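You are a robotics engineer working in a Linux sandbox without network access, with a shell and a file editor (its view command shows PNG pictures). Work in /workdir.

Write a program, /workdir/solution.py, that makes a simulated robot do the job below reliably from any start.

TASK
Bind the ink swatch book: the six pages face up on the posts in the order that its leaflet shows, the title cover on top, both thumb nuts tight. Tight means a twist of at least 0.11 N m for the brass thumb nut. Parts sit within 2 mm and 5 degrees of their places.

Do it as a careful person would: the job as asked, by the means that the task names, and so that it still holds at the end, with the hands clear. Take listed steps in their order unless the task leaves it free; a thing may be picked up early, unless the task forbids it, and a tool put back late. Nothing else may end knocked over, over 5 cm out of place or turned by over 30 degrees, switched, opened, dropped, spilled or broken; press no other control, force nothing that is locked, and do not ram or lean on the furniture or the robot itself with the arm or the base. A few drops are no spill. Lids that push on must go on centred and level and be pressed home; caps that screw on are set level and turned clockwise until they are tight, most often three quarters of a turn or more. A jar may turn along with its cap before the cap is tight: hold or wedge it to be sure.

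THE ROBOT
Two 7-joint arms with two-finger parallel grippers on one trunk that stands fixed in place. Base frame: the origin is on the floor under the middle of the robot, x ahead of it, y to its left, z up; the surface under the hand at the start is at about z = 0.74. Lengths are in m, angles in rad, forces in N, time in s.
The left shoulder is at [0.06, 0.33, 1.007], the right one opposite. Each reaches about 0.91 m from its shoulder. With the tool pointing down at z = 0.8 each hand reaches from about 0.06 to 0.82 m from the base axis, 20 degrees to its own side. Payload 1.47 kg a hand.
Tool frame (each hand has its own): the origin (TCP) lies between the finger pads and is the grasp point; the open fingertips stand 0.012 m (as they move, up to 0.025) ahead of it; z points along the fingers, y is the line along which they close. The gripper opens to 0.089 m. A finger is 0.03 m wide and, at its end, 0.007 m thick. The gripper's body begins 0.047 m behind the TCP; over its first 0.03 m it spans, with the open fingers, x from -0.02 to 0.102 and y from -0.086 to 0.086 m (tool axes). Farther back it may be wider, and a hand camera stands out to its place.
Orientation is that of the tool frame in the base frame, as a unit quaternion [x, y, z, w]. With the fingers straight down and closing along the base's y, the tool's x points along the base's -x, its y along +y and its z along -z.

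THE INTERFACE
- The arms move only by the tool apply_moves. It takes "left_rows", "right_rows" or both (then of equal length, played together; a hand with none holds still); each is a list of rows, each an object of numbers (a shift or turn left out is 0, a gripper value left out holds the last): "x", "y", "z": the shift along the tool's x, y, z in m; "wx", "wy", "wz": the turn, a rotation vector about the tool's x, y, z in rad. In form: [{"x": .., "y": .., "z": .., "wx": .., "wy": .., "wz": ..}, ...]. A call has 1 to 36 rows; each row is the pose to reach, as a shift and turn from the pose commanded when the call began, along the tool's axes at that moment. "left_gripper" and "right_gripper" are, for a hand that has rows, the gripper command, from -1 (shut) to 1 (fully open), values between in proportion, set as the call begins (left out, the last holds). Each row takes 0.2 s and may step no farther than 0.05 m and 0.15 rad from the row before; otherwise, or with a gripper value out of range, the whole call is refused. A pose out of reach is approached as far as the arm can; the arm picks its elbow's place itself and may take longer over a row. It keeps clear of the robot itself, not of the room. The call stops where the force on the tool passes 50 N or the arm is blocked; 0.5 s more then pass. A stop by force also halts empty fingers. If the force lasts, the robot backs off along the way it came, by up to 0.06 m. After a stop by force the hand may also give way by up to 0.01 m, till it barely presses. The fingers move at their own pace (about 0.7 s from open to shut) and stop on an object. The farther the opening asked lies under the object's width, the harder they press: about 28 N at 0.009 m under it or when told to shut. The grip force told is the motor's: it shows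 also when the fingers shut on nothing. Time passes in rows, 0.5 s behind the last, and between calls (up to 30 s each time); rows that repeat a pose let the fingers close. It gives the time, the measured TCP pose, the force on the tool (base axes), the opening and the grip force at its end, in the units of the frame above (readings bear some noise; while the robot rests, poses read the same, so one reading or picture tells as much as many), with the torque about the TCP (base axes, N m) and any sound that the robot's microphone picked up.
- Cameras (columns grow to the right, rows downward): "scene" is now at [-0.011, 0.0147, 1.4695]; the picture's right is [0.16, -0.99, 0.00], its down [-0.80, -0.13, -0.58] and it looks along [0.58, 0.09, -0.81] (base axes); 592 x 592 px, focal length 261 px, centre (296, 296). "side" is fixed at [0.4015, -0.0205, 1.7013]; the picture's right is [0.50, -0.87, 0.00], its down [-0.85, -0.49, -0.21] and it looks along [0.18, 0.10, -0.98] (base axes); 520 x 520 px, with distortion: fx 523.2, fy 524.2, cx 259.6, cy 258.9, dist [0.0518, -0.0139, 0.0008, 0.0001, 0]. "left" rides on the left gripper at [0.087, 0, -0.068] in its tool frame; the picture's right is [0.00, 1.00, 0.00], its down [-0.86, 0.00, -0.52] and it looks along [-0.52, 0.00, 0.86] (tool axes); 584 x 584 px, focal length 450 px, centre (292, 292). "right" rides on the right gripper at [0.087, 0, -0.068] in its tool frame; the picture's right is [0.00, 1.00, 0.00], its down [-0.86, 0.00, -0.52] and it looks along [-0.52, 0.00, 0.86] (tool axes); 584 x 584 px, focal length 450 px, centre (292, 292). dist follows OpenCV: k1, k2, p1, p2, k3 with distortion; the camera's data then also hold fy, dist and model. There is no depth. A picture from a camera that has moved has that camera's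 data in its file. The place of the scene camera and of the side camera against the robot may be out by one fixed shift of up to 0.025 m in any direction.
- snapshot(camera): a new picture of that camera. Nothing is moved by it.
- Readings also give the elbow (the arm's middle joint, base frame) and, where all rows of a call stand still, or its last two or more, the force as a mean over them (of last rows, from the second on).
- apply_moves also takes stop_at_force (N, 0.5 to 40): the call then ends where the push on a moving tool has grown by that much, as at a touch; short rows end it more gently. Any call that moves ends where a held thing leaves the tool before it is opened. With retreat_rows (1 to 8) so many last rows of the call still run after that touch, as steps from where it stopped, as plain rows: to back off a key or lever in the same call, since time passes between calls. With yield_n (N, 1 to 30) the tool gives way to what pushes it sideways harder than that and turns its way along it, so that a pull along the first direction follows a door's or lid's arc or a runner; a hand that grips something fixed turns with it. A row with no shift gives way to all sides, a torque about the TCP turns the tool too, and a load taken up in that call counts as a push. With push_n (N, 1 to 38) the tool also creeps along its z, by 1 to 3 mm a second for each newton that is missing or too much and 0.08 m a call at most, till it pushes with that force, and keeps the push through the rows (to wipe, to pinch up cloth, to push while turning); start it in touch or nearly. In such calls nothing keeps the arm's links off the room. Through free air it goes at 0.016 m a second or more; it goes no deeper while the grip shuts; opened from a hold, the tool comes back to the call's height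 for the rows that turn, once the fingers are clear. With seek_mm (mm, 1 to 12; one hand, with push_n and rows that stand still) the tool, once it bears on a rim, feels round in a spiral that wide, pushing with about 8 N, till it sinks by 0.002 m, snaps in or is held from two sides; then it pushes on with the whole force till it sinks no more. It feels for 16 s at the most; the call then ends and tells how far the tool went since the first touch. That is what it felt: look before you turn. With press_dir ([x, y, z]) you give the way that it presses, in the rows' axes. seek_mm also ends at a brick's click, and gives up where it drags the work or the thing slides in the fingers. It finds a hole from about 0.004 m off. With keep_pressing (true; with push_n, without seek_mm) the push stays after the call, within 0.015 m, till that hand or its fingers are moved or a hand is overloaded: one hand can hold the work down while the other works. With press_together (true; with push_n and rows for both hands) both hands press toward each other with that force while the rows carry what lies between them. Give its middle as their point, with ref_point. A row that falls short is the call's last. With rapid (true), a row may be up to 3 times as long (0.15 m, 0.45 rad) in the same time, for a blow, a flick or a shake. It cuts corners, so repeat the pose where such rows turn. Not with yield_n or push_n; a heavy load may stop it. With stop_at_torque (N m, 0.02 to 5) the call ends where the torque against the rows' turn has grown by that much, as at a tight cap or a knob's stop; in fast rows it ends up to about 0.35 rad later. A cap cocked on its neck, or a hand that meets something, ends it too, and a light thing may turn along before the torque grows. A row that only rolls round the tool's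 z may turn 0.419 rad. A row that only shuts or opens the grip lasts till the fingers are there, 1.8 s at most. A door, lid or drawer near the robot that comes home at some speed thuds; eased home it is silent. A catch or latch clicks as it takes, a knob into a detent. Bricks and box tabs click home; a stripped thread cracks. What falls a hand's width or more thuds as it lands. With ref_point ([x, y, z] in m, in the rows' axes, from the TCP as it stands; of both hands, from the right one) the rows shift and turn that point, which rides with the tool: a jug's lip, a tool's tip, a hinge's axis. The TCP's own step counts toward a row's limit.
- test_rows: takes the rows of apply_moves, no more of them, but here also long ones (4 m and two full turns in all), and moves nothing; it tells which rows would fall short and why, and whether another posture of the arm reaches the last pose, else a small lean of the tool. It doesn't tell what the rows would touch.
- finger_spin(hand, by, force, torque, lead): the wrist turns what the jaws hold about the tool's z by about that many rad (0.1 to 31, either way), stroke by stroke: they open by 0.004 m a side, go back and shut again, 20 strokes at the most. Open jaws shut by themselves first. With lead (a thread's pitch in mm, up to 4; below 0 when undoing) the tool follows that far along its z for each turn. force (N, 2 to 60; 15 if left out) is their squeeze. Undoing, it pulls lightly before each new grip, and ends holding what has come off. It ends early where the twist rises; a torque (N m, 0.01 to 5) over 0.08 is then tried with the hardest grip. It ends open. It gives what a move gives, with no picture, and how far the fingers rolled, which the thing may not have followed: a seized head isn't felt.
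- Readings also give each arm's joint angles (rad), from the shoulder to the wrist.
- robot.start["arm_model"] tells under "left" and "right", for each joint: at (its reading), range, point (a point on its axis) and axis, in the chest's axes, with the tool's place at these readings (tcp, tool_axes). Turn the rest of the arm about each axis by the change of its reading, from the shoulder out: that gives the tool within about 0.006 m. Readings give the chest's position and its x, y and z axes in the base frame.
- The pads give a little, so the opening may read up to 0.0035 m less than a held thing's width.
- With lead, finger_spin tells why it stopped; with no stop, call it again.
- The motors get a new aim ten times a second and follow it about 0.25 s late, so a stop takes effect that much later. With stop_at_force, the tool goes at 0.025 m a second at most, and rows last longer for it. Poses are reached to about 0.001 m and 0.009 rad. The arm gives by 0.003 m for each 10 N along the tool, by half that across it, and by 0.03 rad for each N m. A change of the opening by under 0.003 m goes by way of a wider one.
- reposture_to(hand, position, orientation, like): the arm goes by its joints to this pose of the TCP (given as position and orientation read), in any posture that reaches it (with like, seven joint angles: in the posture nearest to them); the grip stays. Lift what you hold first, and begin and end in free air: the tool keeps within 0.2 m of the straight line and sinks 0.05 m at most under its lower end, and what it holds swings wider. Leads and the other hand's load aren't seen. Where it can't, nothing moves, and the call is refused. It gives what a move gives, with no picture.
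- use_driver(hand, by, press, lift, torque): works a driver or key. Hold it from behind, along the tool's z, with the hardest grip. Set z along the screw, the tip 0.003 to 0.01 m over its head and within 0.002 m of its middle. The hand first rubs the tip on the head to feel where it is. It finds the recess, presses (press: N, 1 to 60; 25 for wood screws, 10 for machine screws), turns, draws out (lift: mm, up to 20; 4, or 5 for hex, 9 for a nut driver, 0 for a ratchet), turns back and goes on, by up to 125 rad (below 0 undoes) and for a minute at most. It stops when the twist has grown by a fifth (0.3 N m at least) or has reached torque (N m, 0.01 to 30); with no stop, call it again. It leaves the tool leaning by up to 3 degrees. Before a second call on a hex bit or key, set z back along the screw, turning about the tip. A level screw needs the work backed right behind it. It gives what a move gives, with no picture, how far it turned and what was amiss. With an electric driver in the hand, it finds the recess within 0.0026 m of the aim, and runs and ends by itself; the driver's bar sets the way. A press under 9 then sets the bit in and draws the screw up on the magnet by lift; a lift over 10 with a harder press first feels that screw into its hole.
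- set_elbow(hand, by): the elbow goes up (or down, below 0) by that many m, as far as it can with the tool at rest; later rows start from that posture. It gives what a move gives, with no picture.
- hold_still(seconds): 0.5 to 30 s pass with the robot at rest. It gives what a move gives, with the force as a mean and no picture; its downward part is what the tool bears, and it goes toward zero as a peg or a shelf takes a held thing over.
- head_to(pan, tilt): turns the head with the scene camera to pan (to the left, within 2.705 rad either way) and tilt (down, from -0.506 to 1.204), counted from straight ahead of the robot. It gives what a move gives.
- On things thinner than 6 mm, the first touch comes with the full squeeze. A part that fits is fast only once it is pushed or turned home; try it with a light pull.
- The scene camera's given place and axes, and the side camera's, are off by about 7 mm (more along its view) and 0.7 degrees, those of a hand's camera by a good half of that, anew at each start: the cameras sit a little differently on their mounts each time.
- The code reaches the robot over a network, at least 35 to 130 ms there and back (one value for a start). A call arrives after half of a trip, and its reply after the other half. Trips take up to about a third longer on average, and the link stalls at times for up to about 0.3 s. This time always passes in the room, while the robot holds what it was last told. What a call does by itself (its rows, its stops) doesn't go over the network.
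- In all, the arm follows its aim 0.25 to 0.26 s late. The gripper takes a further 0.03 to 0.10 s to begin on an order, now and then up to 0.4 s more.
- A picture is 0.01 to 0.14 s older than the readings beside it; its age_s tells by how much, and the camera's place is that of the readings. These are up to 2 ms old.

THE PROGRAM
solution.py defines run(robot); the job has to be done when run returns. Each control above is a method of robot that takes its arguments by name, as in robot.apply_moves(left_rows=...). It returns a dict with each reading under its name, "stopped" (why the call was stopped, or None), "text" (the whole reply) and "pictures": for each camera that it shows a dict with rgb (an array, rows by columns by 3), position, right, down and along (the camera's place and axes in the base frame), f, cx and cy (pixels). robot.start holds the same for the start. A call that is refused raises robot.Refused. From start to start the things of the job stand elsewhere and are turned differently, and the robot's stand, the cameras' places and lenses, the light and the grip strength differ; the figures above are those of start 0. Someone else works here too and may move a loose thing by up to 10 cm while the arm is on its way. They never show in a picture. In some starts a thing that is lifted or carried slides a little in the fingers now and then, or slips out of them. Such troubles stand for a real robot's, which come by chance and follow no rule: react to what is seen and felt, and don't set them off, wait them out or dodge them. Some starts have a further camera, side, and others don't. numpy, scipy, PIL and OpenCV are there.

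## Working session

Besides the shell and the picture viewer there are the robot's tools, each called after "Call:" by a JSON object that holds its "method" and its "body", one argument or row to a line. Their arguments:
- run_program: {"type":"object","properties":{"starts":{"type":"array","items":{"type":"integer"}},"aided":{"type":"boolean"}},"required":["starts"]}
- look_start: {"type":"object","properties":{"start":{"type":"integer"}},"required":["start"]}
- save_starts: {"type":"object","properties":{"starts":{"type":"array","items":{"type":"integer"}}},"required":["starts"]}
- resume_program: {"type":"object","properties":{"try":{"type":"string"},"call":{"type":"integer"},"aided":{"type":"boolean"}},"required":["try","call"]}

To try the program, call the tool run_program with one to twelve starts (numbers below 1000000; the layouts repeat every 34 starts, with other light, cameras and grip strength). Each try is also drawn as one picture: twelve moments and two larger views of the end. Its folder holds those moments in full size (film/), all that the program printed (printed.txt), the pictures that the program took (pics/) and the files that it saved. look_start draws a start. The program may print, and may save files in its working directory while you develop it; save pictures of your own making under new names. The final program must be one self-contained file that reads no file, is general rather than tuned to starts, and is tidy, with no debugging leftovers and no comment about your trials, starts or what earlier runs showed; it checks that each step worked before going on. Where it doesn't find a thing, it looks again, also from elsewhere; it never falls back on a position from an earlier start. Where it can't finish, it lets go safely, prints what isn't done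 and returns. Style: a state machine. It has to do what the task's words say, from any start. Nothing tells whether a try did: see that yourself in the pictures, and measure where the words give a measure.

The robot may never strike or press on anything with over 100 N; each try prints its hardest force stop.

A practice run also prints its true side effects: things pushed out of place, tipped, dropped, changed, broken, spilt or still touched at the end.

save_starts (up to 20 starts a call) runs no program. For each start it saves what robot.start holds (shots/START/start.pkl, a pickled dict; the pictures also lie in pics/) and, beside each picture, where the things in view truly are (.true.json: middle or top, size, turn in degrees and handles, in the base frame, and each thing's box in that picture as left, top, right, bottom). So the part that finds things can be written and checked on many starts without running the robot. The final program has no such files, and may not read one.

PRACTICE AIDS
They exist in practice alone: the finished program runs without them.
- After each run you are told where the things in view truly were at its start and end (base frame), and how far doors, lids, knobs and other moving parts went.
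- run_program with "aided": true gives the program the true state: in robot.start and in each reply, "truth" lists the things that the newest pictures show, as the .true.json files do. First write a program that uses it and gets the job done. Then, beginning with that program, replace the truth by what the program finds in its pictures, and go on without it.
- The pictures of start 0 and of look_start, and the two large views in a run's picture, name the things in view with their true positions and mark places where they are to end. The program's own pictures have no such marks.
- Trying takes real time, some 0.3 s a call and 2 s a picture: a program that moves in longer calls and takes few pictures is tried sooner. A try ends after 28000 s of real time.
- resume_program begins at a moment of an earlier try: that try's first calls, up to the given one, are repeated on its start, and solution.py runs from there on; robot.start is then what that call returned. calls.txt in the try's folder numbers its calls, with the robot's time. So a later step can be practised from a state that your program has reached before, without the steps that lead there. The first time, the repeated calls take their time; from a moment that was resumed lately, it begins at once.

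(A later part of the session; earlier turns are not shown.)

View /workdir/dev/m1.png

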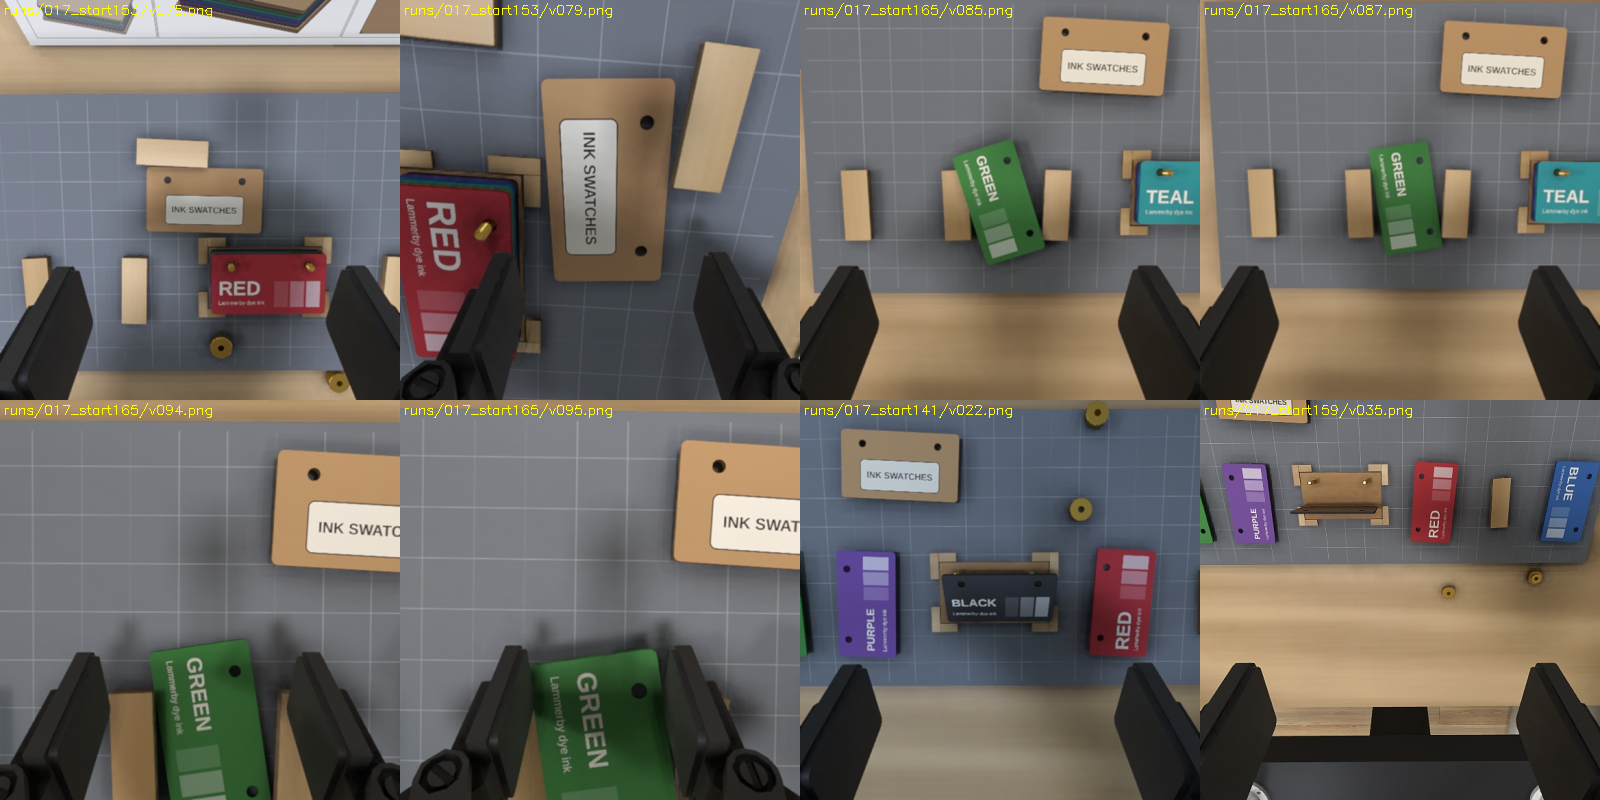

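```bash
cd /workdir && ls && ls src dev && wc -l src/* && cat dev/build.sh
```

```text
dev
pics
runs
shots
solution.py
src
start0
dev:
ba0.py
bias.py
brief.py
build.sh
cache_009_start12.pkl
cache_009_start18.pkl
cache_010_start37.pkl
cache_010_start41.pkl
cache_010_start44.pkl
cache_010_start48.pkl
cache_010_start49.pkl
cache_010_start55.pkl
cache_010_start57.pkl
cache_010_start60.pkl
cache_010_start62.pkl
cache_010_start63.pkl
cache_010_start64.pkl
cache_010_start65.pkl
data.py
ex1.py
ex10.py
ex2.py
ex3.py
ex4.py
ex5.py
ex6.py
ex7.py
ex8.py
ex9.py
grasps.py
kin.py
lib0.py
lib1.py
lib2.py
m1.png
m2.png
meas.py
mont.py
moved.py
off.py
recs.py
resume.json
resume.py
snaps.py
sum.py
summ.py
t_cal.py
t_dim.py
t_find.py
t_lay.py
t_leaf.py
t_nut.py
t_plan.py
t_reach.py
t_slide.py
t_wall.py
x0.npy
z_dev.py

src:
a_head.py
b_arm.py
c_view.py
d_sheet.py
e_nut.py
f_plan.py
g_work.py
h_binder.py
  188 src/a_head.py
  209 src/b_arm.py
  258 src/c_view.py
  166 src/d_sheet.py
  101 src/e_nut.py
  409 src/f_plan.py
  153 src/g_work.py
  510 src/h_binder.py
 1994 total
#!/bin/bash
cd /workdir
if [ "$1" = final ]; then cat src/[a-z]_*.py > solution.py; else cat src/[a-z]_*.py dev/z_dev.py $1 > solution.py; fi
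python3 -m py_compile solution.py && python3 -m pyflakes solution.py 2>/dev/null | head; rm -rf __pycache__; wc solution.py
```

```bash
cd /workdir && cat src/a_head.py src/b_arm.py src/c_view.py
```

```text
"""Bind the ink swatch book: six pages in the leaflet's order, the title cover, two thumb nuts.

The hand cameras are calibrated on the pages, every part is located by fitting its known shape to
pictures, and a state machine (class Binder) takes the parts one by one and checks each step.
Lengths are in m and angles in rad unless a name says otherwise.
"""
import collections
import enum
import functools
import itertools
import math

import cv2
import numpy as np
from scipy.spatial.transform import Rotation

# ---------------------------------------------------------------- the kit
PAGE_SIZE = (0.096, 0.052, 0.0024)
COVER_SIZE = (0.100, 0.056, 0.003)
BOARD_SIZE = (0.66, 0.25, 0.012)
BOARD_OFFSET = 0.035                       # from the nest to the board's middle, toward the posts
RISER_SIZE = (0.062, 0.022, 0.008)         # the block on which a sheet is laid out
HOLES = np.array([[-0.032, 0.017, 0.0], [0.032, 0.017, 0.0]])
HOLE_RADIUS = 0.003
POST_HEIGHT, POST_RADIUS, POST_TIP_RADIUS = 0.027, 0.00235, 0.0017
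NEST_WALL, NEST_ARM = 0.0086, 0.024        # the corner blocks round the back cover
SWATCHES = [(0.00473, -0.02006, 0.01640, 0.00269, 0.25),                  # x0, y0, x1, y1, share of white
            (0.01816, -0.02006, 0.02987, 0.00269, 0.50),
            (0.03157, -0.02006, 0.04337, 0.00269, 0.75)]
LABEL = (-0.0337, -0.021, 0.0337, 0.004)
INKS = ("red", "green", "teal", "blue", "purple", "black")
INK_HUES = (354, 125, 184, 216, 267)       # degrees; black has none
TITLE = "title"
LEAFLET_LEAN = math.radians(33)
NUT_RADIUS, NUT_DISC = 0.010, 0.008        # the knurled disc
NUT_FOOT = 0.007                           # from the middle of the disc down to the end of the collar
NUT_SOLIDS = ((0.0095, -0.0037, 0.0037), (0.0064, -0.0066, -0.0037))      # radius and z span between the chamfers
BORE_RADIUS = 0.0028
NUT_SLIDE = 0.0045                         # how far it slides down a post before the thread begins
THREAD_PITCH_MM = 0.8
NUT_TORQUE = 0.16                          # N m, safely over the 0.11 that counts as tight

# ---------------------------------------------------------------- the robot
HANDS = ("left", "right")
TABLE_GUESS = 0.74
PARKING = np.array([0.56, 0.30, 0.97])     # for the left hand; far enough out for the upper arm to lean forward
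MAX_OPENING = 0.089
FINGER_WIDTH, FINGER_THICKNESS = 0.030, 0.007
CAMERA_PLACE = np.array([0.087, 0.0, -0.068])
CAMERA_TILT = math.atan2(0.517, 0.856)
CAMERA_AXES = np.array([[0.0, -math.cos(CAMERA_TILT), -math.sin(CAMERA_TILT)],
                        [1.0, 0.0, 0.0],
                        [0.0, -math.sin(CAMERA_TILT), math.cos(CAMERA_TILT)]])
UP = np.array([0.0, 0.0, 1.0])
DEG = math.pi / 180


# ---------------------------------------------------------------- geometry
def wrap(angle):
    return (angle + math.pi) % (2 * math.pi) - math.pi


def unit(v):
    return v / np.maximum(np.linalg.norm(v, axis=-1, keepdims=True), 1e-12)


def turn(vector):
    return cv2.Rodrigues(np.asarray(vector, float))[0]


def turn_vector(R):
    return Rotation.from_matrix(R).as_rotvec()


def swing(a, b):
    """The shortest rotation that takes the direction a to b."""
    axis = np.cross(a, b)
    return turn(unit(axis) * math.atan2(np.linalg.norm(axis), float(a @ b)))


def upright_along(axis):
    """Axes whose z is the given unit vector."""
    return turn(UP * math.atan2(axis[1], axis[0])) @ turn([0, slope(axis), 0])


def slope(direction):
    """The angle between a unit vector and the vertical."""
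    return math.acos(np.clip(direction[2], -1, 1))


def heading(angle):
    return np.array([math.cos(angle), math.sin(angle), 0.0])


def downward(yaw, pitch=0.0, roll=0.0):
    """Tool axes with the fingers down. At yaw 0 the camera is on the robot's side; pitch lowers it."""
    return turn(UP * yaw) @ np.diag([-1.0, 1.0, -1.0]) @ turn([0, -pitch, 0]) @ turn([roll, 0, 0])


class Pose:
    """A rigid placement: position p and axes R (columns)."""

    def __init__(self, p, R=None):
        self.p = np.array(p, float)
        self.R = np.eye(3) if R is None else np.array(R, float)

    def __matmul__(self, other):
        return Pose(self.p + self.R @ other.p, self.R @ other.R)

    def inverse(self):
        return Pose(-self.R.T @ self.p, self.R.T)

    def place(self, points):
        return np.asarray(points) @ self.R.T + self.p

    def local(self, points):
        return (np.asarray(points) - self.p) @ self.R

    def shifted(self, by):
        return Pose(self.p + by, self.R)

    def raised(self, by):
        return self.shifted(UP * by)

    def nudged(self, step):
        """Shifted by step[:3] and turned by step[3:6] about its own origin, in its parent's axes."""
        return Pose(self.p + step[:3], turn(step[3:6]) @ self.R)

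    @property
    def yaw(self):
        return math.atan2(self.R[1, 0], self.R[0, 0])

    @property
    def tilt(self):
        return slope(self.R[:, 2])


def level(p, yaw=0.0):
    return Pose(p, turn(UP * yaw))


def gap(a, b):
    """How far apart two poses are, with a turn counted at a lever of 0.1 m."""
    return np.linalg.norm(a.p - b.p) + 0.1 * np.linalg.norm(turn_vector(a.R.T @ b.R))


MOUNT = Pose(CAMERA_PLACE, CAMERA_AXES)


def aim(target, distance, R):
    """The tool pose with these axes whose camera looks at the target from that distance."""
    return Pose(target - R @ (distance * CAMERA_AXES[:, 2] + CAMERA_PLACE), R)


def tip_reach(opening):
    """How far the fingertips stand ahead of the TCP."""
    return float(np.interp(opening, [0, 0.02, 0.035, 0.052, 0.06, 0.07, 0.089],
                           [0.0244, 0.0253, 0.0246, 0.0228, 0.0212, 0.0186, 0.0123]))


def sheet_size(name):
    return COVER_SIZE if name == TITLE else PAGE_SIZE


def grid(xs, ys, zs):
    return np.array(list(itertools.product(xs, ys, zs)), float)


@functools.lru_cache(maxsize=64)
def finger_points(opening):
    """Points on the ends of both fingers, in the tool frame."""
    tip, inner = tip_reach(opening), opening / 2
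    across = np.linspace(-FINGER_WIDTH / 2, FINGER_WIDTH / 2, 11)
    ends = grid(across, inner + np.linspace(0, FINGER_THICKNESS, 3), [tip])
    sides = grid(across[[0, 5, 10]], [inner, inner + FINGER_THICKNESS], tip - np.array([0.004, 0.008, 0.016, 0.03]))
    backs = grid(across[[2, 5, 8]], [inner + 0.012], tip - np.array([0.016, 0.03]))
    one = np.vstack([ends, sides, backs])
    return np.vstack([one, one * [1, -1, 1]])


BODY_POINTS = np.vstack([
    grid([-0.02, 0.02], np.linspace(-0.07, 0.07, 7), [-0.03, -0.077]),
    grid([0.04, 0.07, 0.104], [-0.028, 0.0, 0.028], [-0.047, -0.085]),
    grid([-0.04, 0.04], [-0.05, 0.0, 0.05], [-0.075, -0.11, -0.15]),
    grid([-0.055, 0.055], [-0.06, 0.0, 0.06], [-0.2, -0.25, -0.3]),
])




# ---------------------------------------------------------------- the arms
class Kinematics:
    """One arm's chain, solved with the elbow up in the plane through shoulder and wrist."""

    def __init__(self, model, chest):
        self.at = np.array(model["at"], float)
        self.limits = np.array(model["range"], float)
        self.points = chest.place(model["point"])
        self.axes = unit(np.array(model["axis"], float)) @ chest.R.T
        self.tool = chest @ Pose(model["tcp"], np.array(model["tool_axes"], float).T)
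        self.shoulder = self.points[0]
        self.sign = np.sign(self.axes[0, 2])
        self.wrist_back = float(self.tool.R[:, 2] @ (self.tool.p - self.points[5]))
        self.straight = min(np.linspace(0, 1, 101), key=lambda q: -np.linalg.norm(
            self.forward([0, 0, 0, q, 0, 0, 0])[1][5] - self.shoulder))

    def forward(self, joints):
        moved, points, axes = Pose(np.zeros(3)), [], []
        for point, axis, angle in zip(self.points, self.axes, np.asarray(joints) - self.at):
            points.append(moved.place(point))
            axes.append(moved.R @ axis)
            R = turn(axis * angle)
            moved = moved @ Pose(point - R @ point, R)
        return moved @ self.tool, np.array(points), np.array(axes)

    def azimuth(self, pose):
        wrist = pose.p - self.wrist_back * pose.R[:, 2] - self.shoulder
        return math.atan2(wrist[1], wrist[0])

    def solve(self, pose):
        """Joint angles for a tool pose, or None if it is out of reach or at a joint's limit."""
        if np.linalg.norm(pose.p - self.wrist_back * pose.R[:, 2] - self.shoulder) > 0.73:
            return None
        azimuth = self.azimuth(pose)
        joints = np.array([self.sign * azimuth, 0.5, 0, 1.6, 0, 1.0, self.sign * wrap(azimuth - pose.yaw)])
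        free = [0, 1, 3, 4, 5, 6]
        for _ in range(25):
            tool, points, axes = self.forward(joints)
            error = np.r_[pose.p - tool.p, 0.3 * cv2.Rodrigues(pose.R @ tool.R.T)[0].ravel()]
            if np.linalg.norm(error) < 2e-4:
                joints[6] = wrap(joints[6])
                inside = np.all((joints > self.limits[:, 0] + 0.2) & (joints < self.limits[:, 1] - 0.2))
                return joints if inside and joints[3] > self.straight + 0.2 else None
            J = np.r_[np.cross(axes, tool.p - points).T, 0.3 * axes.T][:, free]
            step = np.linalg.solve(J.T @ J + 1e-4 * np.eye(6), J.T @ error)
            joints[free] += step * min(1.0, 0.5 / np.abs(step).max())
        return None

    def strain(self, joints):
        """0 for an easy posture, about 1 for one that is stretched or near a limit or a singularity."""
        return (max(0.0, 1 - (joints[3] - self.straight - 0.2) / 0.35) + max(0.0, 1 - abs(joints[5]) / 0.4)
                + max(0.0, abs(joints[6]) - 2.5) + max(0.0, abs(joints[4]) - 1.6))


class Trouble(Exception):
    """A step did not go as planned."""


class Stuck(Trouble):
    """The arm did not get where it was sent."""


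class Hand:
    """Moves and pictures of one hand. Poses are kept in the frame in which its camera reports."""

    def __init__(self, rig, name):
        self.rig, self.name = rig, name
        start = rig.reading
        chest = Pose(start["chest position"], np.array(start["chest axes"], float).T)
        self.kinematics = Kinematics(start["arm_model"][name], chest)
        self.mount_error = Pose(np.zeros(3))
        self.frame_error = np.zeros(3)
        self.offset = np.zeros(3)
        self.pictured = None
        self.side = np.sign(self.kinematics.shoulder[1])
        self.parking = Pose(PARKING * [1, self.side, 1], downward(math.pi))

    @property
    def other(self):
        return next(hand for hand in self.rig.hands if hand is not self)

    def read(self, what):
        return self.rig.reading[f"{self.name}_{what}"]

    @property
    def opening(self):
        return self.read("opening")

    @property
    def pose(self):
        if self.pictured is not None:
            return self.pictured
        return Pose(self.read("position") - self.offset, Rotation.from_quat(self.read("orientation")).as_matrix())

    def look(self):
        view = View(self.rig.robot.snapshot(camera=self.name)["pictures"][self.name], self)
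        self.pictured = view.tool
        self.offset += 0.4 * (self.read("position") - self.pictured.p - self.offset)
        return view

    def shift_frame(self, by):
        self.frame_error, self.offset, self.pictured = self.frame_error + by, self.offset - by, None

    def act(self, control, **arguments):
        self.pictured = None
        return self.rig.act(control, **arguments)

    def play(self, poses, opening=None, **options):
        """Run through the poses, one a row. Returns why the move was stopped, or None."""
        start, rows = self.pose, []
        for pose in poses:
            row = np.r_[start.local(pose.p), turn_vector(start.R.T @ pose.R)]
            rows.append(dict(zip(("x", "y", "z", "wx", "wy", "wz"), row.tolist())))
        options[f"{self.name}_rows"] = rows
        if opening is not None:
            options[f"{self.name}_gripper"] = float(np.clip(2 * opening / MAX_OPENING - 1, -1, 1))
        return self.act("apply_moves", **options)["stopped"]

    def spin_and_lean(self, pose):
        """Split an orientation into a lean and a yaw that is counted within the last joint's range."""
        lean, middle = swing(-UP, pose.R[:, 2]), self.kinematics.azimuth(pose) + math.pi
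        if np.linalg.norm(pose.p[:2] - self.pose.p[:2]) < 0.02 and np.trace(pose.R.T @ self.pose.R) > 2.99:
            middle -= self.kinematics.sign * self.read("joint angles")[6]
        upright = lean.T @ pose.R
        return middle + wrap(math.atan2(-upright[1, 0], -upright[0, 0]) - middle), turn_vector(lean)

    def between(self, start, goal, step):
        """Poses along a straight line; the hand turns the way that the last joint allows."""
        (yaw0, lean0), (yaw1, lean1) = self.spin_and_lean(start), self.spin_and_lean(goal)
        angle = math.hypot(yaw1 - yaw0, np.linalg.norm(lean1 - lean0))
        count = max(1, math.ceil(np.linalg.norm(goal.p - start.p) / step), math.ceil(angle / 0.135))
        return [Pose(start.p + t * (goal.p - start.p),
                     turn(lean0 + t * (lean1 - lean0)) @ downward(yaw0 + t * (yaw1 - yaw0)))
                for t in np.arange(1, count + 1) / count]

    def move(self, *goals, step=0.04, settle=1, opening=None, **options):
        """Go through the goals on straight lines. Returns why the move was stopped, or None."""
        poses = [self.pose]
        for goal in goals:
            poses += self.between(poses[-1], goal, step)
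        poses = poses[1:] + [poses[-1]] * settle
        while poses:
            start = self.pose
            count = next((i for i, pose in enumerate(poses[:36])
                          if np.linalg.norm(turn_vector(start.R.T @ pose.R)) > 2.8), 36)
            if np.linalg.norm(poses[0].p - start.p) > 0.049 or np.linalg.norm(turn_vector(start.R.T @ poses[0].R)) > 0.148:
                raise Stuck("the arm fell short of its way")
            stopped = self.play(poses[:count], opening, **options)
            if stopped:
                return stopped
            poses, opening = poses[count:], None
        return None

    def travel(self, *goals, opening=None):
        """Go through the goals in free air, and make sure that the hand has arrived with its elbow up."""
        goal, stopped = goals[-1], self.move(*goals, opening=opening)
        if stopped:
            raise Trouble(stopped)
        joints = self.kinematics.solve(goal)
        if joints is not None:
            elbow = self.kinematics.forward(joints)[1][3]
            if np.linalg.norm(self.read("elbow") - elbow) > 0.08:
                self.act("set_elbow", hand=self.name, by=float(max(0.005, elbow[2] - self.read("elbow")[2])))
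        for _ in range(2):
            if gap(self.pose, goal) < 0.005:
                return
            stopped = self.move(goal)
            if stopped:
                raise Trouble(stopped)
        if gap(self.pose, goal) > 0.02:
            raise Stuck("the arm does not get to its place")

    def lower(self, goal, force, gently=0.006):
< truncated lines 364-367 >
...goal.p + (start.p - goal.p) * min(1.0, gently / max(length, 1e-6)), goal.R)
        poses = self.between(start, brake, 0.005) + self.between(brake, goal, max(0.0012, gently / 16))
        return self.play(poses + [goal], stop_at_force=force)

    def holds(self, width):
        return self.read("grip_force") > 5 and abs(self.opening - width) < 0.005

    def set_opening(self, opening, **options):
        return self.play([self.pose], opening, **options)

    def reposture(self, goal):
        joints = self.kinematics.solve(goal)
        stopped = self.act("reposture_to", hand=self.name, position=goal.p.tolist(),
                           orientation=Rotation.from_matrix(goal.R).as_quat().tolist(), like=joints.tolist())["stopped"]
        if stopped:
            raise Trouble(stopped)


class Rig:
    """The robot and its latest readings."""

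    def __init__(self, robot):
        self.robot = robot
        self.reading = robot.start
        self.hands = [Hand(self, name) for name in HANDS]

    def act(self, control, **arguments):
        self.reading = {**self.reading, **getattr(self.robot, control)(**arguments)}
        return self.reading




# ---------------------------------------------------------------- pictures
def sample(image, pixels):
    """Bilinear values of an image at pixel positions of any shape (..., 2)."""
    flat = np.asarray(pixels, np.float32).reshape(-1, 2)
    count = len(flat)
    flat = np.vstack([flat, np.zeros((1024 - count % 1024, 2), np.float32)]).reshape(-1, 1024, 2)
    values = cv2.remap(image, flat, None, cv2.INTER_LINEAR, borderMode=cv2.BORDER_REPLICATE)
    return values.reshape(-1, *image.shape[2:])[:count].reshape(np.shape(pixels)[:-1] + image.shape[2:])


def blur(image, sigma):
    return cv2.GaussianBlur(image, (0, 0), sigma)


class View:
    """One picture of a hand camera, with the means to go between pixels and places."""

    def __init__(self, picture, hand):
        self.hand = hand
        self.opening = hand.opening
        self.rgb = blur(np.asarray(picture["rgb"], np.float32)[..., :3], 0.6)
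        red, green, blue = np.moveaxis(np.log(self.rgb + 8), 2, 0)
        glare = np.clip((self.rgb[..., 0] - 240) / 12, 0, 1) * np.clip((green - blue) / 0.12, 0, 1)
        self.brass = np.maximum(1.6 * green - 0.6 * red - blue, np.where(glare > 0, 0.6 * glare, -1)).astype(np.float32)
        self.warmth = blur(red - blue, 1.0)
        u, _, vt = np.linalg.svd(np.column_stack([picture["right"], picture["down"], picture["along"]]))
        self.reported = Pose(picture["position"], u @ vt)
        self.focal = np.array([picture["f"], picture.get("fy", picture["f"])], float)
        self.centre = np.array([picture["cx"], picture["cy"]], float) - 0.5
        self.clear = self.mask_fingers()

    @property
    def tool(self):
        return self.reported.shifted(self.hand.frame_error) @ MOUNT.inverse()

    @property
    def camera(self):
        return self.reported.shifted(self.hand.frame_error) @ self.hand.mount_error

    def mask_fingers(self):
        clear = np.zeros(self.rgb.shape[:2], np.uint8)
        clear[4:-4, 4:-4] = 1
        tip, inner = tip_reach(self.opening), self.opening / 2
        for side in (-1, 1):
            hull = np.vstack([grid([-0.016, 0.016], [inner - 0.001, inner + 0.008], [tip + 0.001, tip - 0.03]),
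                              grid([-0.018, 0.018], [inner - 0.001, inner + 0.03], [tip - 0.04, -0.06])])
            pixels = self.pixels(self.tool.place(hull * [1, side, 1]))
            cv2.fillConvexPoly(clear, cv2.convexHull(pixels.round().astype(np.int32)), 0)
        return clear

    def pixels(self, points):
        local = self.camera.local(points)
        return local[..., :2] / np.maximum(local[..., 2:], 0.01) * self.focal + self.centre

    def rays(self, pixels):
        flat = (np.asarray(pixels) - self.centre) / self.focal
        return unit(np.concatenate([flat, np.ones_like(flat[..., :1])], axis=-1) @ self.camera.R.T)

    def on_level(self, pixels, z):
        rays, origin = self.rays(pixels), self.camera.p
        return origin + rays * (z - origin[2]) / np.minimum(rays[..., 2:], -1e-3)

    def shows(self, points):
        return sample(self.clear, self.pixels(points)) > 0

    def flatten(self, image, plane, size, step):
        """The image as it lies on a plane: columns along the plane's x, rows along its y, centred on its origin."""
        camera = self.camera
        corner = plane.place([-(size[0] - 1) * step / 2, -(size[1] - 1) * step / 2, 0])
        lens = np.array([[self.focal[0], 0, self.centre[0]], [0, self.focal[1], self.centre[1]], [0, 0, 1]])
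        warp = lens @ camera.R.T @ np.column_stack([plane.R[:, 0] * step, plane.R[:, 1] * step, corner - camera.p])
        return cv2.warpPerspective(image, warp, size, flags=cv2.INTER_LINEAR | cv2.WARP_INVERSE_MAP)


# ---------------------------------------------------------------- fitting shapes to pictures
BRIGHTER, DARKER, BRASS, DIFFERENT = range(4)
PRINT, HOLE, OUTLINE, METAL = range(4)
FIT_TOLERANCE = np.array([1.0, 1.0, 1.0, 1.3])      # pixels, for each kind of edge


class Edges:
    """Points on a part's edges, each with the directions along the edge and across it from inside to outside.

    inside tells how the inside looks against the outside. Edges of one kind share an offset in the fit,
    which takes up the effect of blur and shading.
    """

    def __init__(self, points, along, across, inside, kind):
        self.points = np.asarray(points, float).reshape(-1, 3)
        self.along, self.across = (np.broadcast_to(v, self.points.shape) for v in (along, across))
        self.inside, self.kind = (np.broadcast_to(v, len(self.points)) for v in (inside, kind))

    def fields(self):
        return self.points, self.along, self.across, self.inside, self.kind

    def __add__(self, other):
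        return Edges(*(np.concatenate(pair) for pair in zip(self.fields(), other.fields())))

    def __getitem__(self, keep):
        return Edges(*(field[keep] for field in self.fields()))

    def facing(self, eye):
        return np.sum(self.across * (eye - self.points), axis=1) > 0

    def silhouette(self, eye, thickness):
        """For the top outline of a slab: on the sides that face the eye, the lower edge instead."""
        return Edges(self.points - np.outer(self.facing(eye), UP * thickness), *self.fields()[1:])


def line_edges(a, b, across, inside, kind, spacing=0.002):
    run = np.subtract(b, a)
    return Edges(np.linspace(a, b, max(2, round(np.linalg.norm(run) / spacing))), unit(run), across, inside, kind)


def box_edges(x0, y0, x1, y1, inside, kind, corner=0.0015):
    return (line_edges([x0 + corner, y0, 0], [x1 - corner, y0, 0], [0, -1, 0], inside, kind)
            + line_edges([x0 + corner, y1, 0], [x1 - corner, y1, 0], [0, 1, 0], inside, kind)
            + line_edges([x0, y0 + corner, 0], [x0, y1 - corner, 0], [-1, 0, 0], inside, kind)
            + line_edges([x1, y0 + corner, 0], [x1, y1 - corner, 0], [1, 0, 0], inside, kind))


def ring(count):
    angles = np.arange(count) * 2 * math.pi / count
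    return np.column_stack([np.cos(angles), np.sin(angles), np.zeros(count)])


def ring_edges(centre, radius, count, inside, kind):
    return Edges(np.add(centre, radius * ring(count)), np.cross(UP, ring(count)), ring(count), inside, kind)


def wall_edges(foot, height, radius, eye, inside, kind, spacing=0.0012):
    """The two sides of an upright cylinder as they are seen from the eye."""
    side = unit(np.cross(UP, eye - foot))
    one, other = (line_edges(foot + s * radius, foot + s * radius + UP * height, s, inside, kind, spacing) for s in (side, -side))
    return one + other


class Part:
    """A thing with a known shape. slack says how far a fit may take it from its anchor (shifts, then turns)."""

    def __init__(self, pose, slack):
        self.pose, self.anchor, self.slack = pose, pose, np.array(slack, float)
        self.support = 0.0                 # the share of its edges in view that the last fit found
        self.seen = 0.0                    # the share of its edges that was in view

    def edges(self, eye):
        """The edges that show from this point; both in the part's own frame."""
        raise NotImplementedError


class Match:
    """The edges of one part as found in one picture, within reach (pixels) of where they are expected."""

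    def __init__(self, part, view, reach):
        self.part, self.view = part, view
        edges = part.edges(part.pose.local(view.camera.p))
        self.total = len(edges.points)
        edges = edges[view.shows(part.pose.place(edges.points))]
        self.points, self.kind = edges.points, edges.kind
        pixels, along, across = (view.pixels(part.pose.place(edges.points + 1e-4 * way)) for way in (0, edges.along, edges.across))
        along = unit(along - pixels)
        self.normal = along[:, ::-1] * [1, -1]
        self.normal *= np.sign(np.sum(self.normal * (across - pixels), axis=1))[:, None]
        steps = np.arange(-reach - 1.5, reach + 1.51, 0.5)
        lines = pixels[:, None] + steps[:, None] * self.normal[:, None]
        colour, brass = (sum(sample(image, lines + k * along[:, None]) for k in (-1, 0, 1)) / 3 for image in (view.rgb, view.brass))
        fall = (colour[:, :-4] - colour[:, 4:]) / (colour.mean(axis=(1, 2))[:, None, None] + 15)
        brass_fall = 0.6 * (brass[:, :-4] - brass[:, 4:])
        inside = edges.inside[:, None]
        response = np.select([inside == BRIGHTER, inside == DARKER, inside == BRASS], [fall.mean(axis=2), -fall.mean(axis=2), brass_fall],
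                             np.sqrt((fall ** 2).mean(axis=2) + 0.3 * brass_fall ** 2))
        steps = steps[2:-2]
        peaks = (response[:, 1:-1] >= response[:, :-2]) & (response[:, 1:-1] >= response[:, 2:])
        merit = peaks * np.clip(response[:, 1:-1], 0, None) ** 0.5 * np.exp(-(steps[1:-1] / reach) ** 2)
        best, rows = merit.argmax(axis=1) + 1, np.arange(len(pixels))
        before, top, after = (response[rows, best + k] for k in (-1, 0, 1))
        shift = steps[best] + np.clip(0.25 * (before - after) / np.minimum(before - 2 * top + after, -1e-6), -0.5, 0.5)
        self.found = pixels + shift[:, None] * self.normal
        self.weight = np.clip((top - 0.02) / 0.06, 0, 1) * (merit[rows, best - 1] > 0)

    def linearise(self):
        """Residuals in pixels, and how they change as the part and as the camera's mount is moved."""
        camera, points = self.view.camera, self.part.pose.place(self.points)
        seen = camera.local(points)
        normal = self.normal * self.view.focal / seen[:, 2:]
        gradient = np.column_stack([normal, -np.sum(normal * seen[:, :2], axis=1) / seen[:, 2]])
        by_mount = -np.column_stack([gradient, np.cross(seen, gradient)])
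        gradient = gradient @ camera.R.T
        by_part = np.column_stack([gradient, np.cross(points - self.part.pose.p, gradient)])
        return np.sum(self.normal * (self.view.pixels(points) - self.found), axis=1), by_part, by_mount


def adjust(parts, matches, widths, calibrate=None):
    """Robust least squares on matched edges: moves the parts, and the camera mount of the hand to calibrate."""
    count = 6 * len(parts)
    growth = np.zeros(4)
    stiffness = np.r_[np.concatenate([part.slack for part in parts]), [0.02 if calibrate else 1e-8] * 6, [0.1] * 4] ** -2.0
    for width in widths:
        strayed = [np.r_[part.pose.p - part.anchor.p, turn_vector(part.pose.R @ part.anchor.R.T)] for part in parts]
        H, g = np.diag(stiffness), stiffness * np.r_[np.concatenate(strayed), np.zeros(6), growth]
        for match in matches:
            residual, by_part, by_mount = match.linearise()
            residual = residual + growth[match.kind]
            weight = match.weight / (1 + (residual / width) ** 2) ** 2
            J = np.column_stack([by_part, by_mount, np.eye(4)[match.kind]])
            index = np.r_[6 * parts.index(match.part) + np.arange(6), count + np.arange(10)]
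            H[np.ix_(index, index)] += J.T @ (J * weight[:, None])
            g[index] += J.T @ (weight * residual)
        scale = np.diag(H) ** -0.5
        step = -scale * np.linalg.solve(H * scale * scale[:, None], g * scale)
        for part, own in zip(parts, step[:count].reshape(-1, 6)):
            part.pose = part.pose.nudged(own)
        if calibrate:
            calibrate.mount_error = calibrate.mount_error @ Pose(step[count:count + 3], turn(step[count + 3:count + 6]))
        growth += step[-4:]
    for part in parts:
        own = [match for match in matches if match.part is part]
        hits = sum(np.sum((np.abs(match.linearise()[0] + growth[match.kind]) < FIT_TOLERANCE[match.kind]) & (match.weight > 0.3)) for match in own)
        part.support = hits / max(sum(len(match.points) for match in own), 20)
        part.seen = max((len(match.points) / match.total for match in own), default=0.0)


def fit(parts, views, reaches=(8, 5, 3, 2), calibrate=None):
    """Move the parts till their edges lie on those in the pictures."""
    for reach in reaches:
        matches = [Match(part, view, reach) for part in parts for view in views]
        adjust(parts, matches, (reach, 0.5 * reach, 0.3 * reach), calibrate)


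def match_pattern(view, image, plane, extent, pattern, step, least, most, turns=range(0, 360, 10)):
    """Places on a plane where the image resembles a pattern of that pixel size: poses of its middle, best first."""
    size, found = (round(extent / step),) * 2, []
    for angle in turns:
        turned = plane @ level([0, 0, 0], angle * DEG)
        flat = view.flatten(image, turned, size, step)
        score = cv2.matchTemplate(flat, pattern, cv2.TM_CCOEFF_NORMED)
        for row, column in np.argwhere((score > least) & (score >= cv2.dilate(score, np.ones((9, 9), np.uint8)))):
            middle = (np.array([column, row]) + (np.array(pattern.shape[::-1]) - size[0]) / 2) * step
            pose = Pose(turned.place([*middle, 0]), turned.R)
            if flat[row:row + pattern.shape[0], column:column + pattern.shape[1]].std() > 0.04 and view.shows(pose.p):
                found.append((score[row, column], pose))
    best = []
    for _, pose in sorted(found, key=lambda item: -item[0]):
        if all(np.linalg.norm(pose.p - other.p) > 0.015 or pose.R[:, 0] @ other.R[:, 0] < 0.5 for other in best):
            best.append(pose)
    return best[:most]


def paint(bounds, step, boxes):
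    """A pattern over bounds (x0, y0, x1, y1) from boxes (x0, y0, x1, y1, value), and the place of its middle."""
    x, y = np.meshgrid(np.arange(bounds[0], bounds[2], step), np.arange(bounds[1], bounds[3], step))
    pattern = np.zeros(x.shape, np.float32)
    for x0, y0, x1, y1, value in boxes:
        cover = np.clip(np.minimum(x - x0, x1 - x) / step + 0.5, 0, 1) * np.clip(np.minimum(y - y0, y1 - y) / step + 0.5, 0, 1)
        pattern += cover * (value - pattern)
    return blur(pattern, 0.7), np.array([x.mean(), y.mean(), 0.0])
```

```bash
cd /workdir && cat src/d_sheet.py src/e_nut.py
```

```text
# ---------------------------------------------------------------- the sheets, the posts and the leaflet
ON_A_LEVEL = (0.02, 0.02, 0.02, 0.0005, 0.0005, 0.3)
ANYHOW = (0.02, 0.02, 0.02, 0.2, 0.2, 0.3)
PATTERN_STEP = 0.0015
CLEARLY_SEEN = 0.74                        # the share of a sheet's edges that must be found to be sure of it


def hue_and_saturation(rgb):
    hsv = cv2.cvtColor(np.asarray(rgb, np.float32).reshape(-1, 1, 3), cv2.COLOR_RGB2HSV).reshape(np.shape(rgb))
    return hsv[..., 0], hsv[..., 1]


def nearest_ink(rgb):
    """For colours under white light: indexes into INKS, and whether a colour is near enough to its ink."""
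    hue, saturation = hue_and_saturation(rgb)
    off = np.abs((hue[..., None] - np.array(INK_HUES) + 180) % 360 - 180)
    grey = saturation < 0.33
    return np.where(grey, len(INK_HUES), off.argmin(axis=-1)), grey | (off.min(axis=-1) < 24)


class Sheet(Part):
    """A page or the title cover. Its origin is the middle of its printed face, its holes lie toward +y."""

    def __init__(self, name, pose, slack=ANYHOW):
        super().__init__(pose, slack)
        self.name = name
        self.size = sheet_size(name)
        self.face = ring_edges(HOLES[0], HOLE_RADIUS, 14, DARKER, HOLE) + ring_edges(HOLES[1], HOLE_RADIUS, 14, DARKER, HOLE)
        for box in [LABEL] if name == TITLE else SWATCHES:
            self.face += box_edges(*box[:4], BRIGHTER, PRINT)
        x, y = self.size[0] / 2, self.size[1] / 2
        self.outline = box_edges(-x, -y, x, y, DIFFERENT, OUTLINE, corner=0.005)

    def edges(self, eye):
        return self.face + self.outline.silhouette(eye, self.size[2])

    def colour(self, view, x0, y0, x1, y1):
        points = self.pose.place(grid(np.linspace(x0, x1, 9)[2:-2], np.linspace(y0, y1, 9)[2:-2], [0]))
        points = points[view.shows(points)]
        return np.median(sample(view.rgb, view.pixels(points)), axis=0) if len(points) else None

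    def read_name(self, view):
        """What this sheet is by its colour, with the palest swatch as the measure of white; None if that is unclear."""
        if self.name == TITLE:
            return TITLE
        ground, pale = self.colour(view, -0.04, 0.002, 0.04, 0.026), self.colour(view, *SWATCHES[-1][:4])
        if ground is None or pale is None:
            return None
        tint = SWATCHES[-1][4]
        index, near = nearest_ink(ground / np.maximum((pale - (1 - tint) * ground) / tint, 1))
        return INKS[index] if near else None


def refit_sheet(name, guess, views, slack=ANYHOW):
    """The sheet as the pictures show it near a guessed pose, or None."""
    best = None
    starts = [np.zeros(6)] + [sign * step for step in np.diag([0.005, 0.005, 0.005, 0.25, 0.2, 0.1]) for sign in (1, -1)]
    for tried, start in enumerate(starts):
        sheet = Sheet(name, guess, slack)
        sheet.pose = guess @ Pose(start[:3], turn(start[3:]))
        span = 0.004 * views[0].focal[0] / np.linalg.norm(guess.p - views[0].camera.p)
        fit([sheet], views, (max(span, 4), max(0.6 * span, 3), max(0.35 * span, 2), 2, 2))
        if best is None or sheet.support > best.support:
            best = sheet
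        if best.support > 0.8 or (best.support < 0.25 and tried == 2):
            break
    return best if best.support > 0.6 and best.seen > 0.55 else None


def find_sheets(view, plane, extent, title=True, pages=True):
    """The sheets that a picture shows on or near a level plane, by name."""
    image = blur(np.log(view.rgb.min(axis=2) + 20), 0.0006 * view.focal[0] / np.linalg.norm(plane.p - view.camera.p))
    kinds = [(INKS[0], 8, paint((0.0, -0.024, 0.047, 0.011), PATTERN_STEP, SWATCHES))] * pages
    kinds += [(TITLE, 4, paint((-0.046, -0.026, 0.046, 0.012), PATTERN_STEP, [(*LABEL, 1.0)]))] * title
    sheets = {}
    for kind, most, (pattern, middle) in kinds:
        for pose in match_pattern(view, image, plane, extent, pattern, PATTERN_STEP, 0.6, most):
            sheet = refit_sheet(kind, pose @ Pose(-middle), [view])
            name = sheet and sheet.support > CLEARLY_SEEN and sheet.read_name(view)
            if name and (name not in sheets or sheet.support > sheets[name].support):
                sheet.name, sheets[name] = name, sheet
    return sheets


class PostCover(Part):
    """The back cover in its nest, with a stack of some height on it. Its frame is like a sheet's."""

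    def __init__(self, pose, slack, stack=0.0, bare=(True, True)):
        super().__init__(pose, slack)
        self.stack, self.holes = stack, HOLES[list(bare)]
        x, y = COVER_SIZE[0] / 2, COVER_SIZE[1] / 2
        self.outline = box_edges(-x, -y, x, y, DIFFERENT, OUTLINE, corner=NEST_ARM - NEST_WALL + 0.002)

    def edges(self, eye):
        edges = self.outline.silhouette(eye, COVER_SIZE[2])
        if self.stack:
            edges = edges[edges.facing(eye)]
        for hole in self.holes:
            foot = hole + UP * self.stack
            tip = ring_edges(hole + UP * POST_HEIGHT, POST_TIP_RADIUS, 12, DIFFERENT, METAL)
            edges += wall_edges(foot + UP * 0.001, POST_HEIGHT - self.stack - 0.003, POST_RADIUS, eye, DIFFERENT, METAL)
            edges += tip[~tip.facing(eye)]
            if not self.stack:
                base = ring_edges(foot, POST_RADIUS, 12, DARKER, METAL)
                edges += base[base.facing(eye)]
        return edges


def cover_level(sheets):
    """How high the back cover's face is, judged by sheets of which most lie on risers."""
    return np.median([sheet.pose.p[2] - sheet.size[2] for sheet in sheets.values()]) - RISER_SIZE[2] + COVER_SIZE[2]


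def find_cover(view, plane, extent):
    """The back cover with its posts as a picture shows it, or None."""
    x, y = COVER_SIZE[0] / 2, COVER_SIZE[1] / 2
    boxes = [(-x, -y, x, y, 1.0)]
    for sx, sy in itertools.product((-1, 1), repeat=2):
        xs, ys = (sorted(s * (v + NEST_WALL - np.array([0, NEST_ARM]))) for s, v in ((sx, x), (sy, y)))
        boxes.append((xs[0], ys[0], xs[1], ys[1], 1.0))
    pattern, middle = paint((-0.068, -0.05, 0.068, 0.05), 0.002, boxes)
    covers = [PostCover(pose @ Pose(-middle), (0.02, 0.02, 0.001, 0.001, 0.001, 0.3))
              for pose in match_pattern(view, view.warmth, plane, extent, pattern, 0.002, 0.7, 4)]
    for cover in covers:
        fit([cover], [view], (5, 3, 2, 2))
    return max((cover for cover in covers if cover.support > 0.78 and cover.seen > 0.9), key=lambda c: c.support, default=None)


def read_leaflet(view, plane):
    """The inks in the order of the leaflet's steps, or None. Each step shows its new page as a patch of full colour."""
    size, step = (760, 280), 0.001
    flat, clear = view.flatten(view.rgb, plane, size, step), view.flatten(view.clear, plane, size, step) > 0
    brightness = flat.min(axis=2)
    if clear.mean() < 0.3:
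        return None
    flat /= np.median(flat[clear & (brightness > np.percentile(brightness[clear], 85))], axis=0)
    index, near = nearest_ink(flat)
    full = clear & near & np.where(index == len(INK_HUES), flat.max(axis=2) < 0.42, flat.min(axis=2) < 0.42)
    patches = []
    for k in range(len(INKS)):
        mask = cv2.morphologyEx((full & (index == k)).astype(np.uint8), cv2.MORPH_CLOSE, np.ones((3, 3), np.uint8))
        share = blur(cv2.erode(mask, np.ones((7, 7), np.uint8)).astype(np.float32), 9)
        patches.append((share.max(), *np.unravel_index(share.argmax(), share.shape)))
    strength, up, right = np.array(patches).T
    if strength.min() < max(0.2, 0.55 * np.median(strength)):
        return None
    downward_order = np.argsort(-up)
    row = np.empty(len(INKS))
    row[downward_order] = np.r_[0, np.cumsum(-np.diff(up[downward_order]) * step > 0.035)]
    return [INKS[k] for k in np.lexsort((right, row))]


def leaflet_foot(views, board):
    """How far from the board's middle, toward its far side, the leaflet's paper first shows on the table."""
    near, step, size = BOARD_SIZE[1] / 2 + 0.008, 0.002, (330, 100)
    strip = board @ Pose([0, near + size[1] * step / 2, -BOARD_SIZE[2]])
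    firsts = []
    for view in views:
        clear, warmth = view.flatten(view.clear, strip, size, step) > 0, view.flatten(view.warmth, strip, size, step)
        if clear[:3].sum() > 150:
            paper = (clear & (warmth < np.median(warmth[:3][clear[:3]]) - 0.2)).astype(np.uint8)
            ends = cv2.erode(paper, np.ones((3, 15), np.uint8)).any(axis=1) | ~clear.any(axis=1)
            firsts.append(np.argmax(np.r_[ends, True]))
    return near + (min(firsts, default=6) - 2) * step


# ---------------------------------------------------------------- the nuts
LOOSE_NUT = (0.01, 0.01, 0.01, 0.5, 0.5, 0.5)


def sight_passes(eye, points, solid):
    """For lines of sight through points: whether each meets an upright cylinder, and whether before its point."""
    radius, low, high = solid
    run = points - eye
    rise = np.where(np.abs(run[:, 2]) < 1e-9, 1e-9, run[:, 2])
    enters, leaves = np.sort([(low - eye[2]) / rise, (high - eye[2]) / rise], axis=0)
    nearest = np.clip(-(run[:, :2] @ eye[:2]) / np.maximum(np.sum(run[:, :2] ** 2, axis=1), 1e-12), enters, leaves)
    return np.linalg.norm(eye[:2] + nearest[:, None] * run[:, :2], axis=1) < radius, nearest < 1


class Nut(Part):
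    """A thumb nut. Its origin is the middle of the knurled disc, and z points away from the collar."""

    def __init__(self, pose, slack=LOOSE_NUT):
        super().__init__(pose, slack)

    @property
    def axis(self):
        return self.pose.R[:, 2]

    def edges(self, eye):
        end = NUT_DISC / 2 if eye[2] > 0 else -NUT_FOOT
        edges = ring_edges(UP * end, BORE_RADIUS, 24, DARKER, HOLE)
        if abs(eye[2]) < 0.25 * np.linalg.norm(eye):
            edges = edges[:0]
        for solid, other in (NUT_SOLIDS, NUT_SOLIDS[::-1]):
            radius, low, high = solid
            own = wall_edges(UP * (low + 0.0007), high - low - 0.0014, radius, eye, BRASS, METAL)
            for z, face_shows in ((low, eye[2] < low), (high, eye[2] > high)):
                rim = ring_edges(UP * z, radius, round(4000 * radius), BRASS, METAL)
                wall_shows = rim.facing(eye)
                rim.inside = np.where(wall_shows & face_shows, DIFFERENT, BRASS)
                own += rim[wall_shows | face_shows]
            meets, before = sight_passes(eye, own.points, other)
            own.inside = np.where(meets, DIFFERENT, own.inside)
            if solid is NUT_SOLIDS[1]:
                before = np.full(len(meets), eye[2] > high)
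            edges += own[~(meets & before)]
        return edges


def brass_spots(view, z):
    """Places at about the height z where a picture shows a brass thing of a nut's size, most likely first."""
    step, size = 0.001, (720, 720)
    plane = level(view.on_level(view.centre, z))
    brass, clear = view.flatten(view.brass, plane, size, step), view.flatten(view.clear, plane, size, step)
    core = cv2.erode(cv2.medianBlur(brass, 5), np.ones((3, 3), np.uint8))
    spots = []
    smooth = blur(core, 3.5)
    for row, column in np.argwhere((smooth >= cv2.dilate(smooth, np.ones((21, 21), np.uint8))) & (smooth > 0.25) & (clear > 0)):
        around = sample(brass, np.array([column, row]) + 16 * ring(24)[:, :2])
        contrast = smooth[row, column] - np.percentile(around, 85)
        if contrast > 0.14:
            spots.append((contrast, plane.place([(column - 359.5) * step, (row - 359.5) * step, 0])))
    return [place for _, place in sorted(spots, key=lambda spot: -spot[0])]


def meeting_point(views, places):
    """The point nearest to each view's line of sight through its own place."""
    across = [np.eye(3) - np.outer(ray, ray) for ray in (unit(place - view.camera.p) for view, place in zip(views, places))]
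    return np.linalg.solve(sum(across) + 0.01 * np.eye(3), sum(A @ place for A, place in zip(across, places)) + 0.01 * np.mean(places, axis=0))


def best_nut(poses, views, slack, anchor=None):
    """The best fit of a nut from several first guesses."""
    nuts = [Nut(anchor or pose, slack) for pose in poses]
    span = 0.003 * views[0].focal[0] / np.linalg.norm(poses[0].p - views[0].camera.p)
    for nut, pose in zip(nuts, poses):
        nut.pose = pose
        fit([nut], views, (span, 0.6 * span, max(0.4 * span, 2)))
    nuts = sorted(nuts, key=lambda nut: -nut.support)[:5]
    for nut in nuts:
        fit([nut], views, (3, 2, 2))
    return max(nuts, key=lambda nut: nut.support)


def measure_nut(views, near):
    """The nut that several pictures show near a place, lying in any way, or None."""
    sightings = []
    for view in views:
        spots = [spot for spot in brass_spots(view, near[2]) if np.linalg.norm(spot - near) < 0.025]
        if spots:
            sightings.append((view, spots[0]))
    if len(sightings) < 2:
        return None
    views, places = zip(*sightings)
    middle = meeting_point(views, places)
    first = best_nut([Pose(middle, turn(UP * around * DEG) @ turn([0, tilt * DEG, 0]))
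                      for tilt, count in ((0, 1), (35, 8), (80, 12), (130, 6), (180, 1))
                      for around in np.arange(count) * 360 / count], views, LOOSE_NUT)
    second = best_nut([first.pose @ Pose(UP * shift, turn([flip, 0, 0]) @ turn(lean))
                       for flip in (0, math.pi) for shift in (-0.002, 0, 0.002) for lean in [np.zeros(3), *0.2 * ring(4)]],
                      views, LOOSE_NUT)
    nut = max(first, second, key=lambda nut: nut.support)
    return nut if nut.support > 0.55 else None
```

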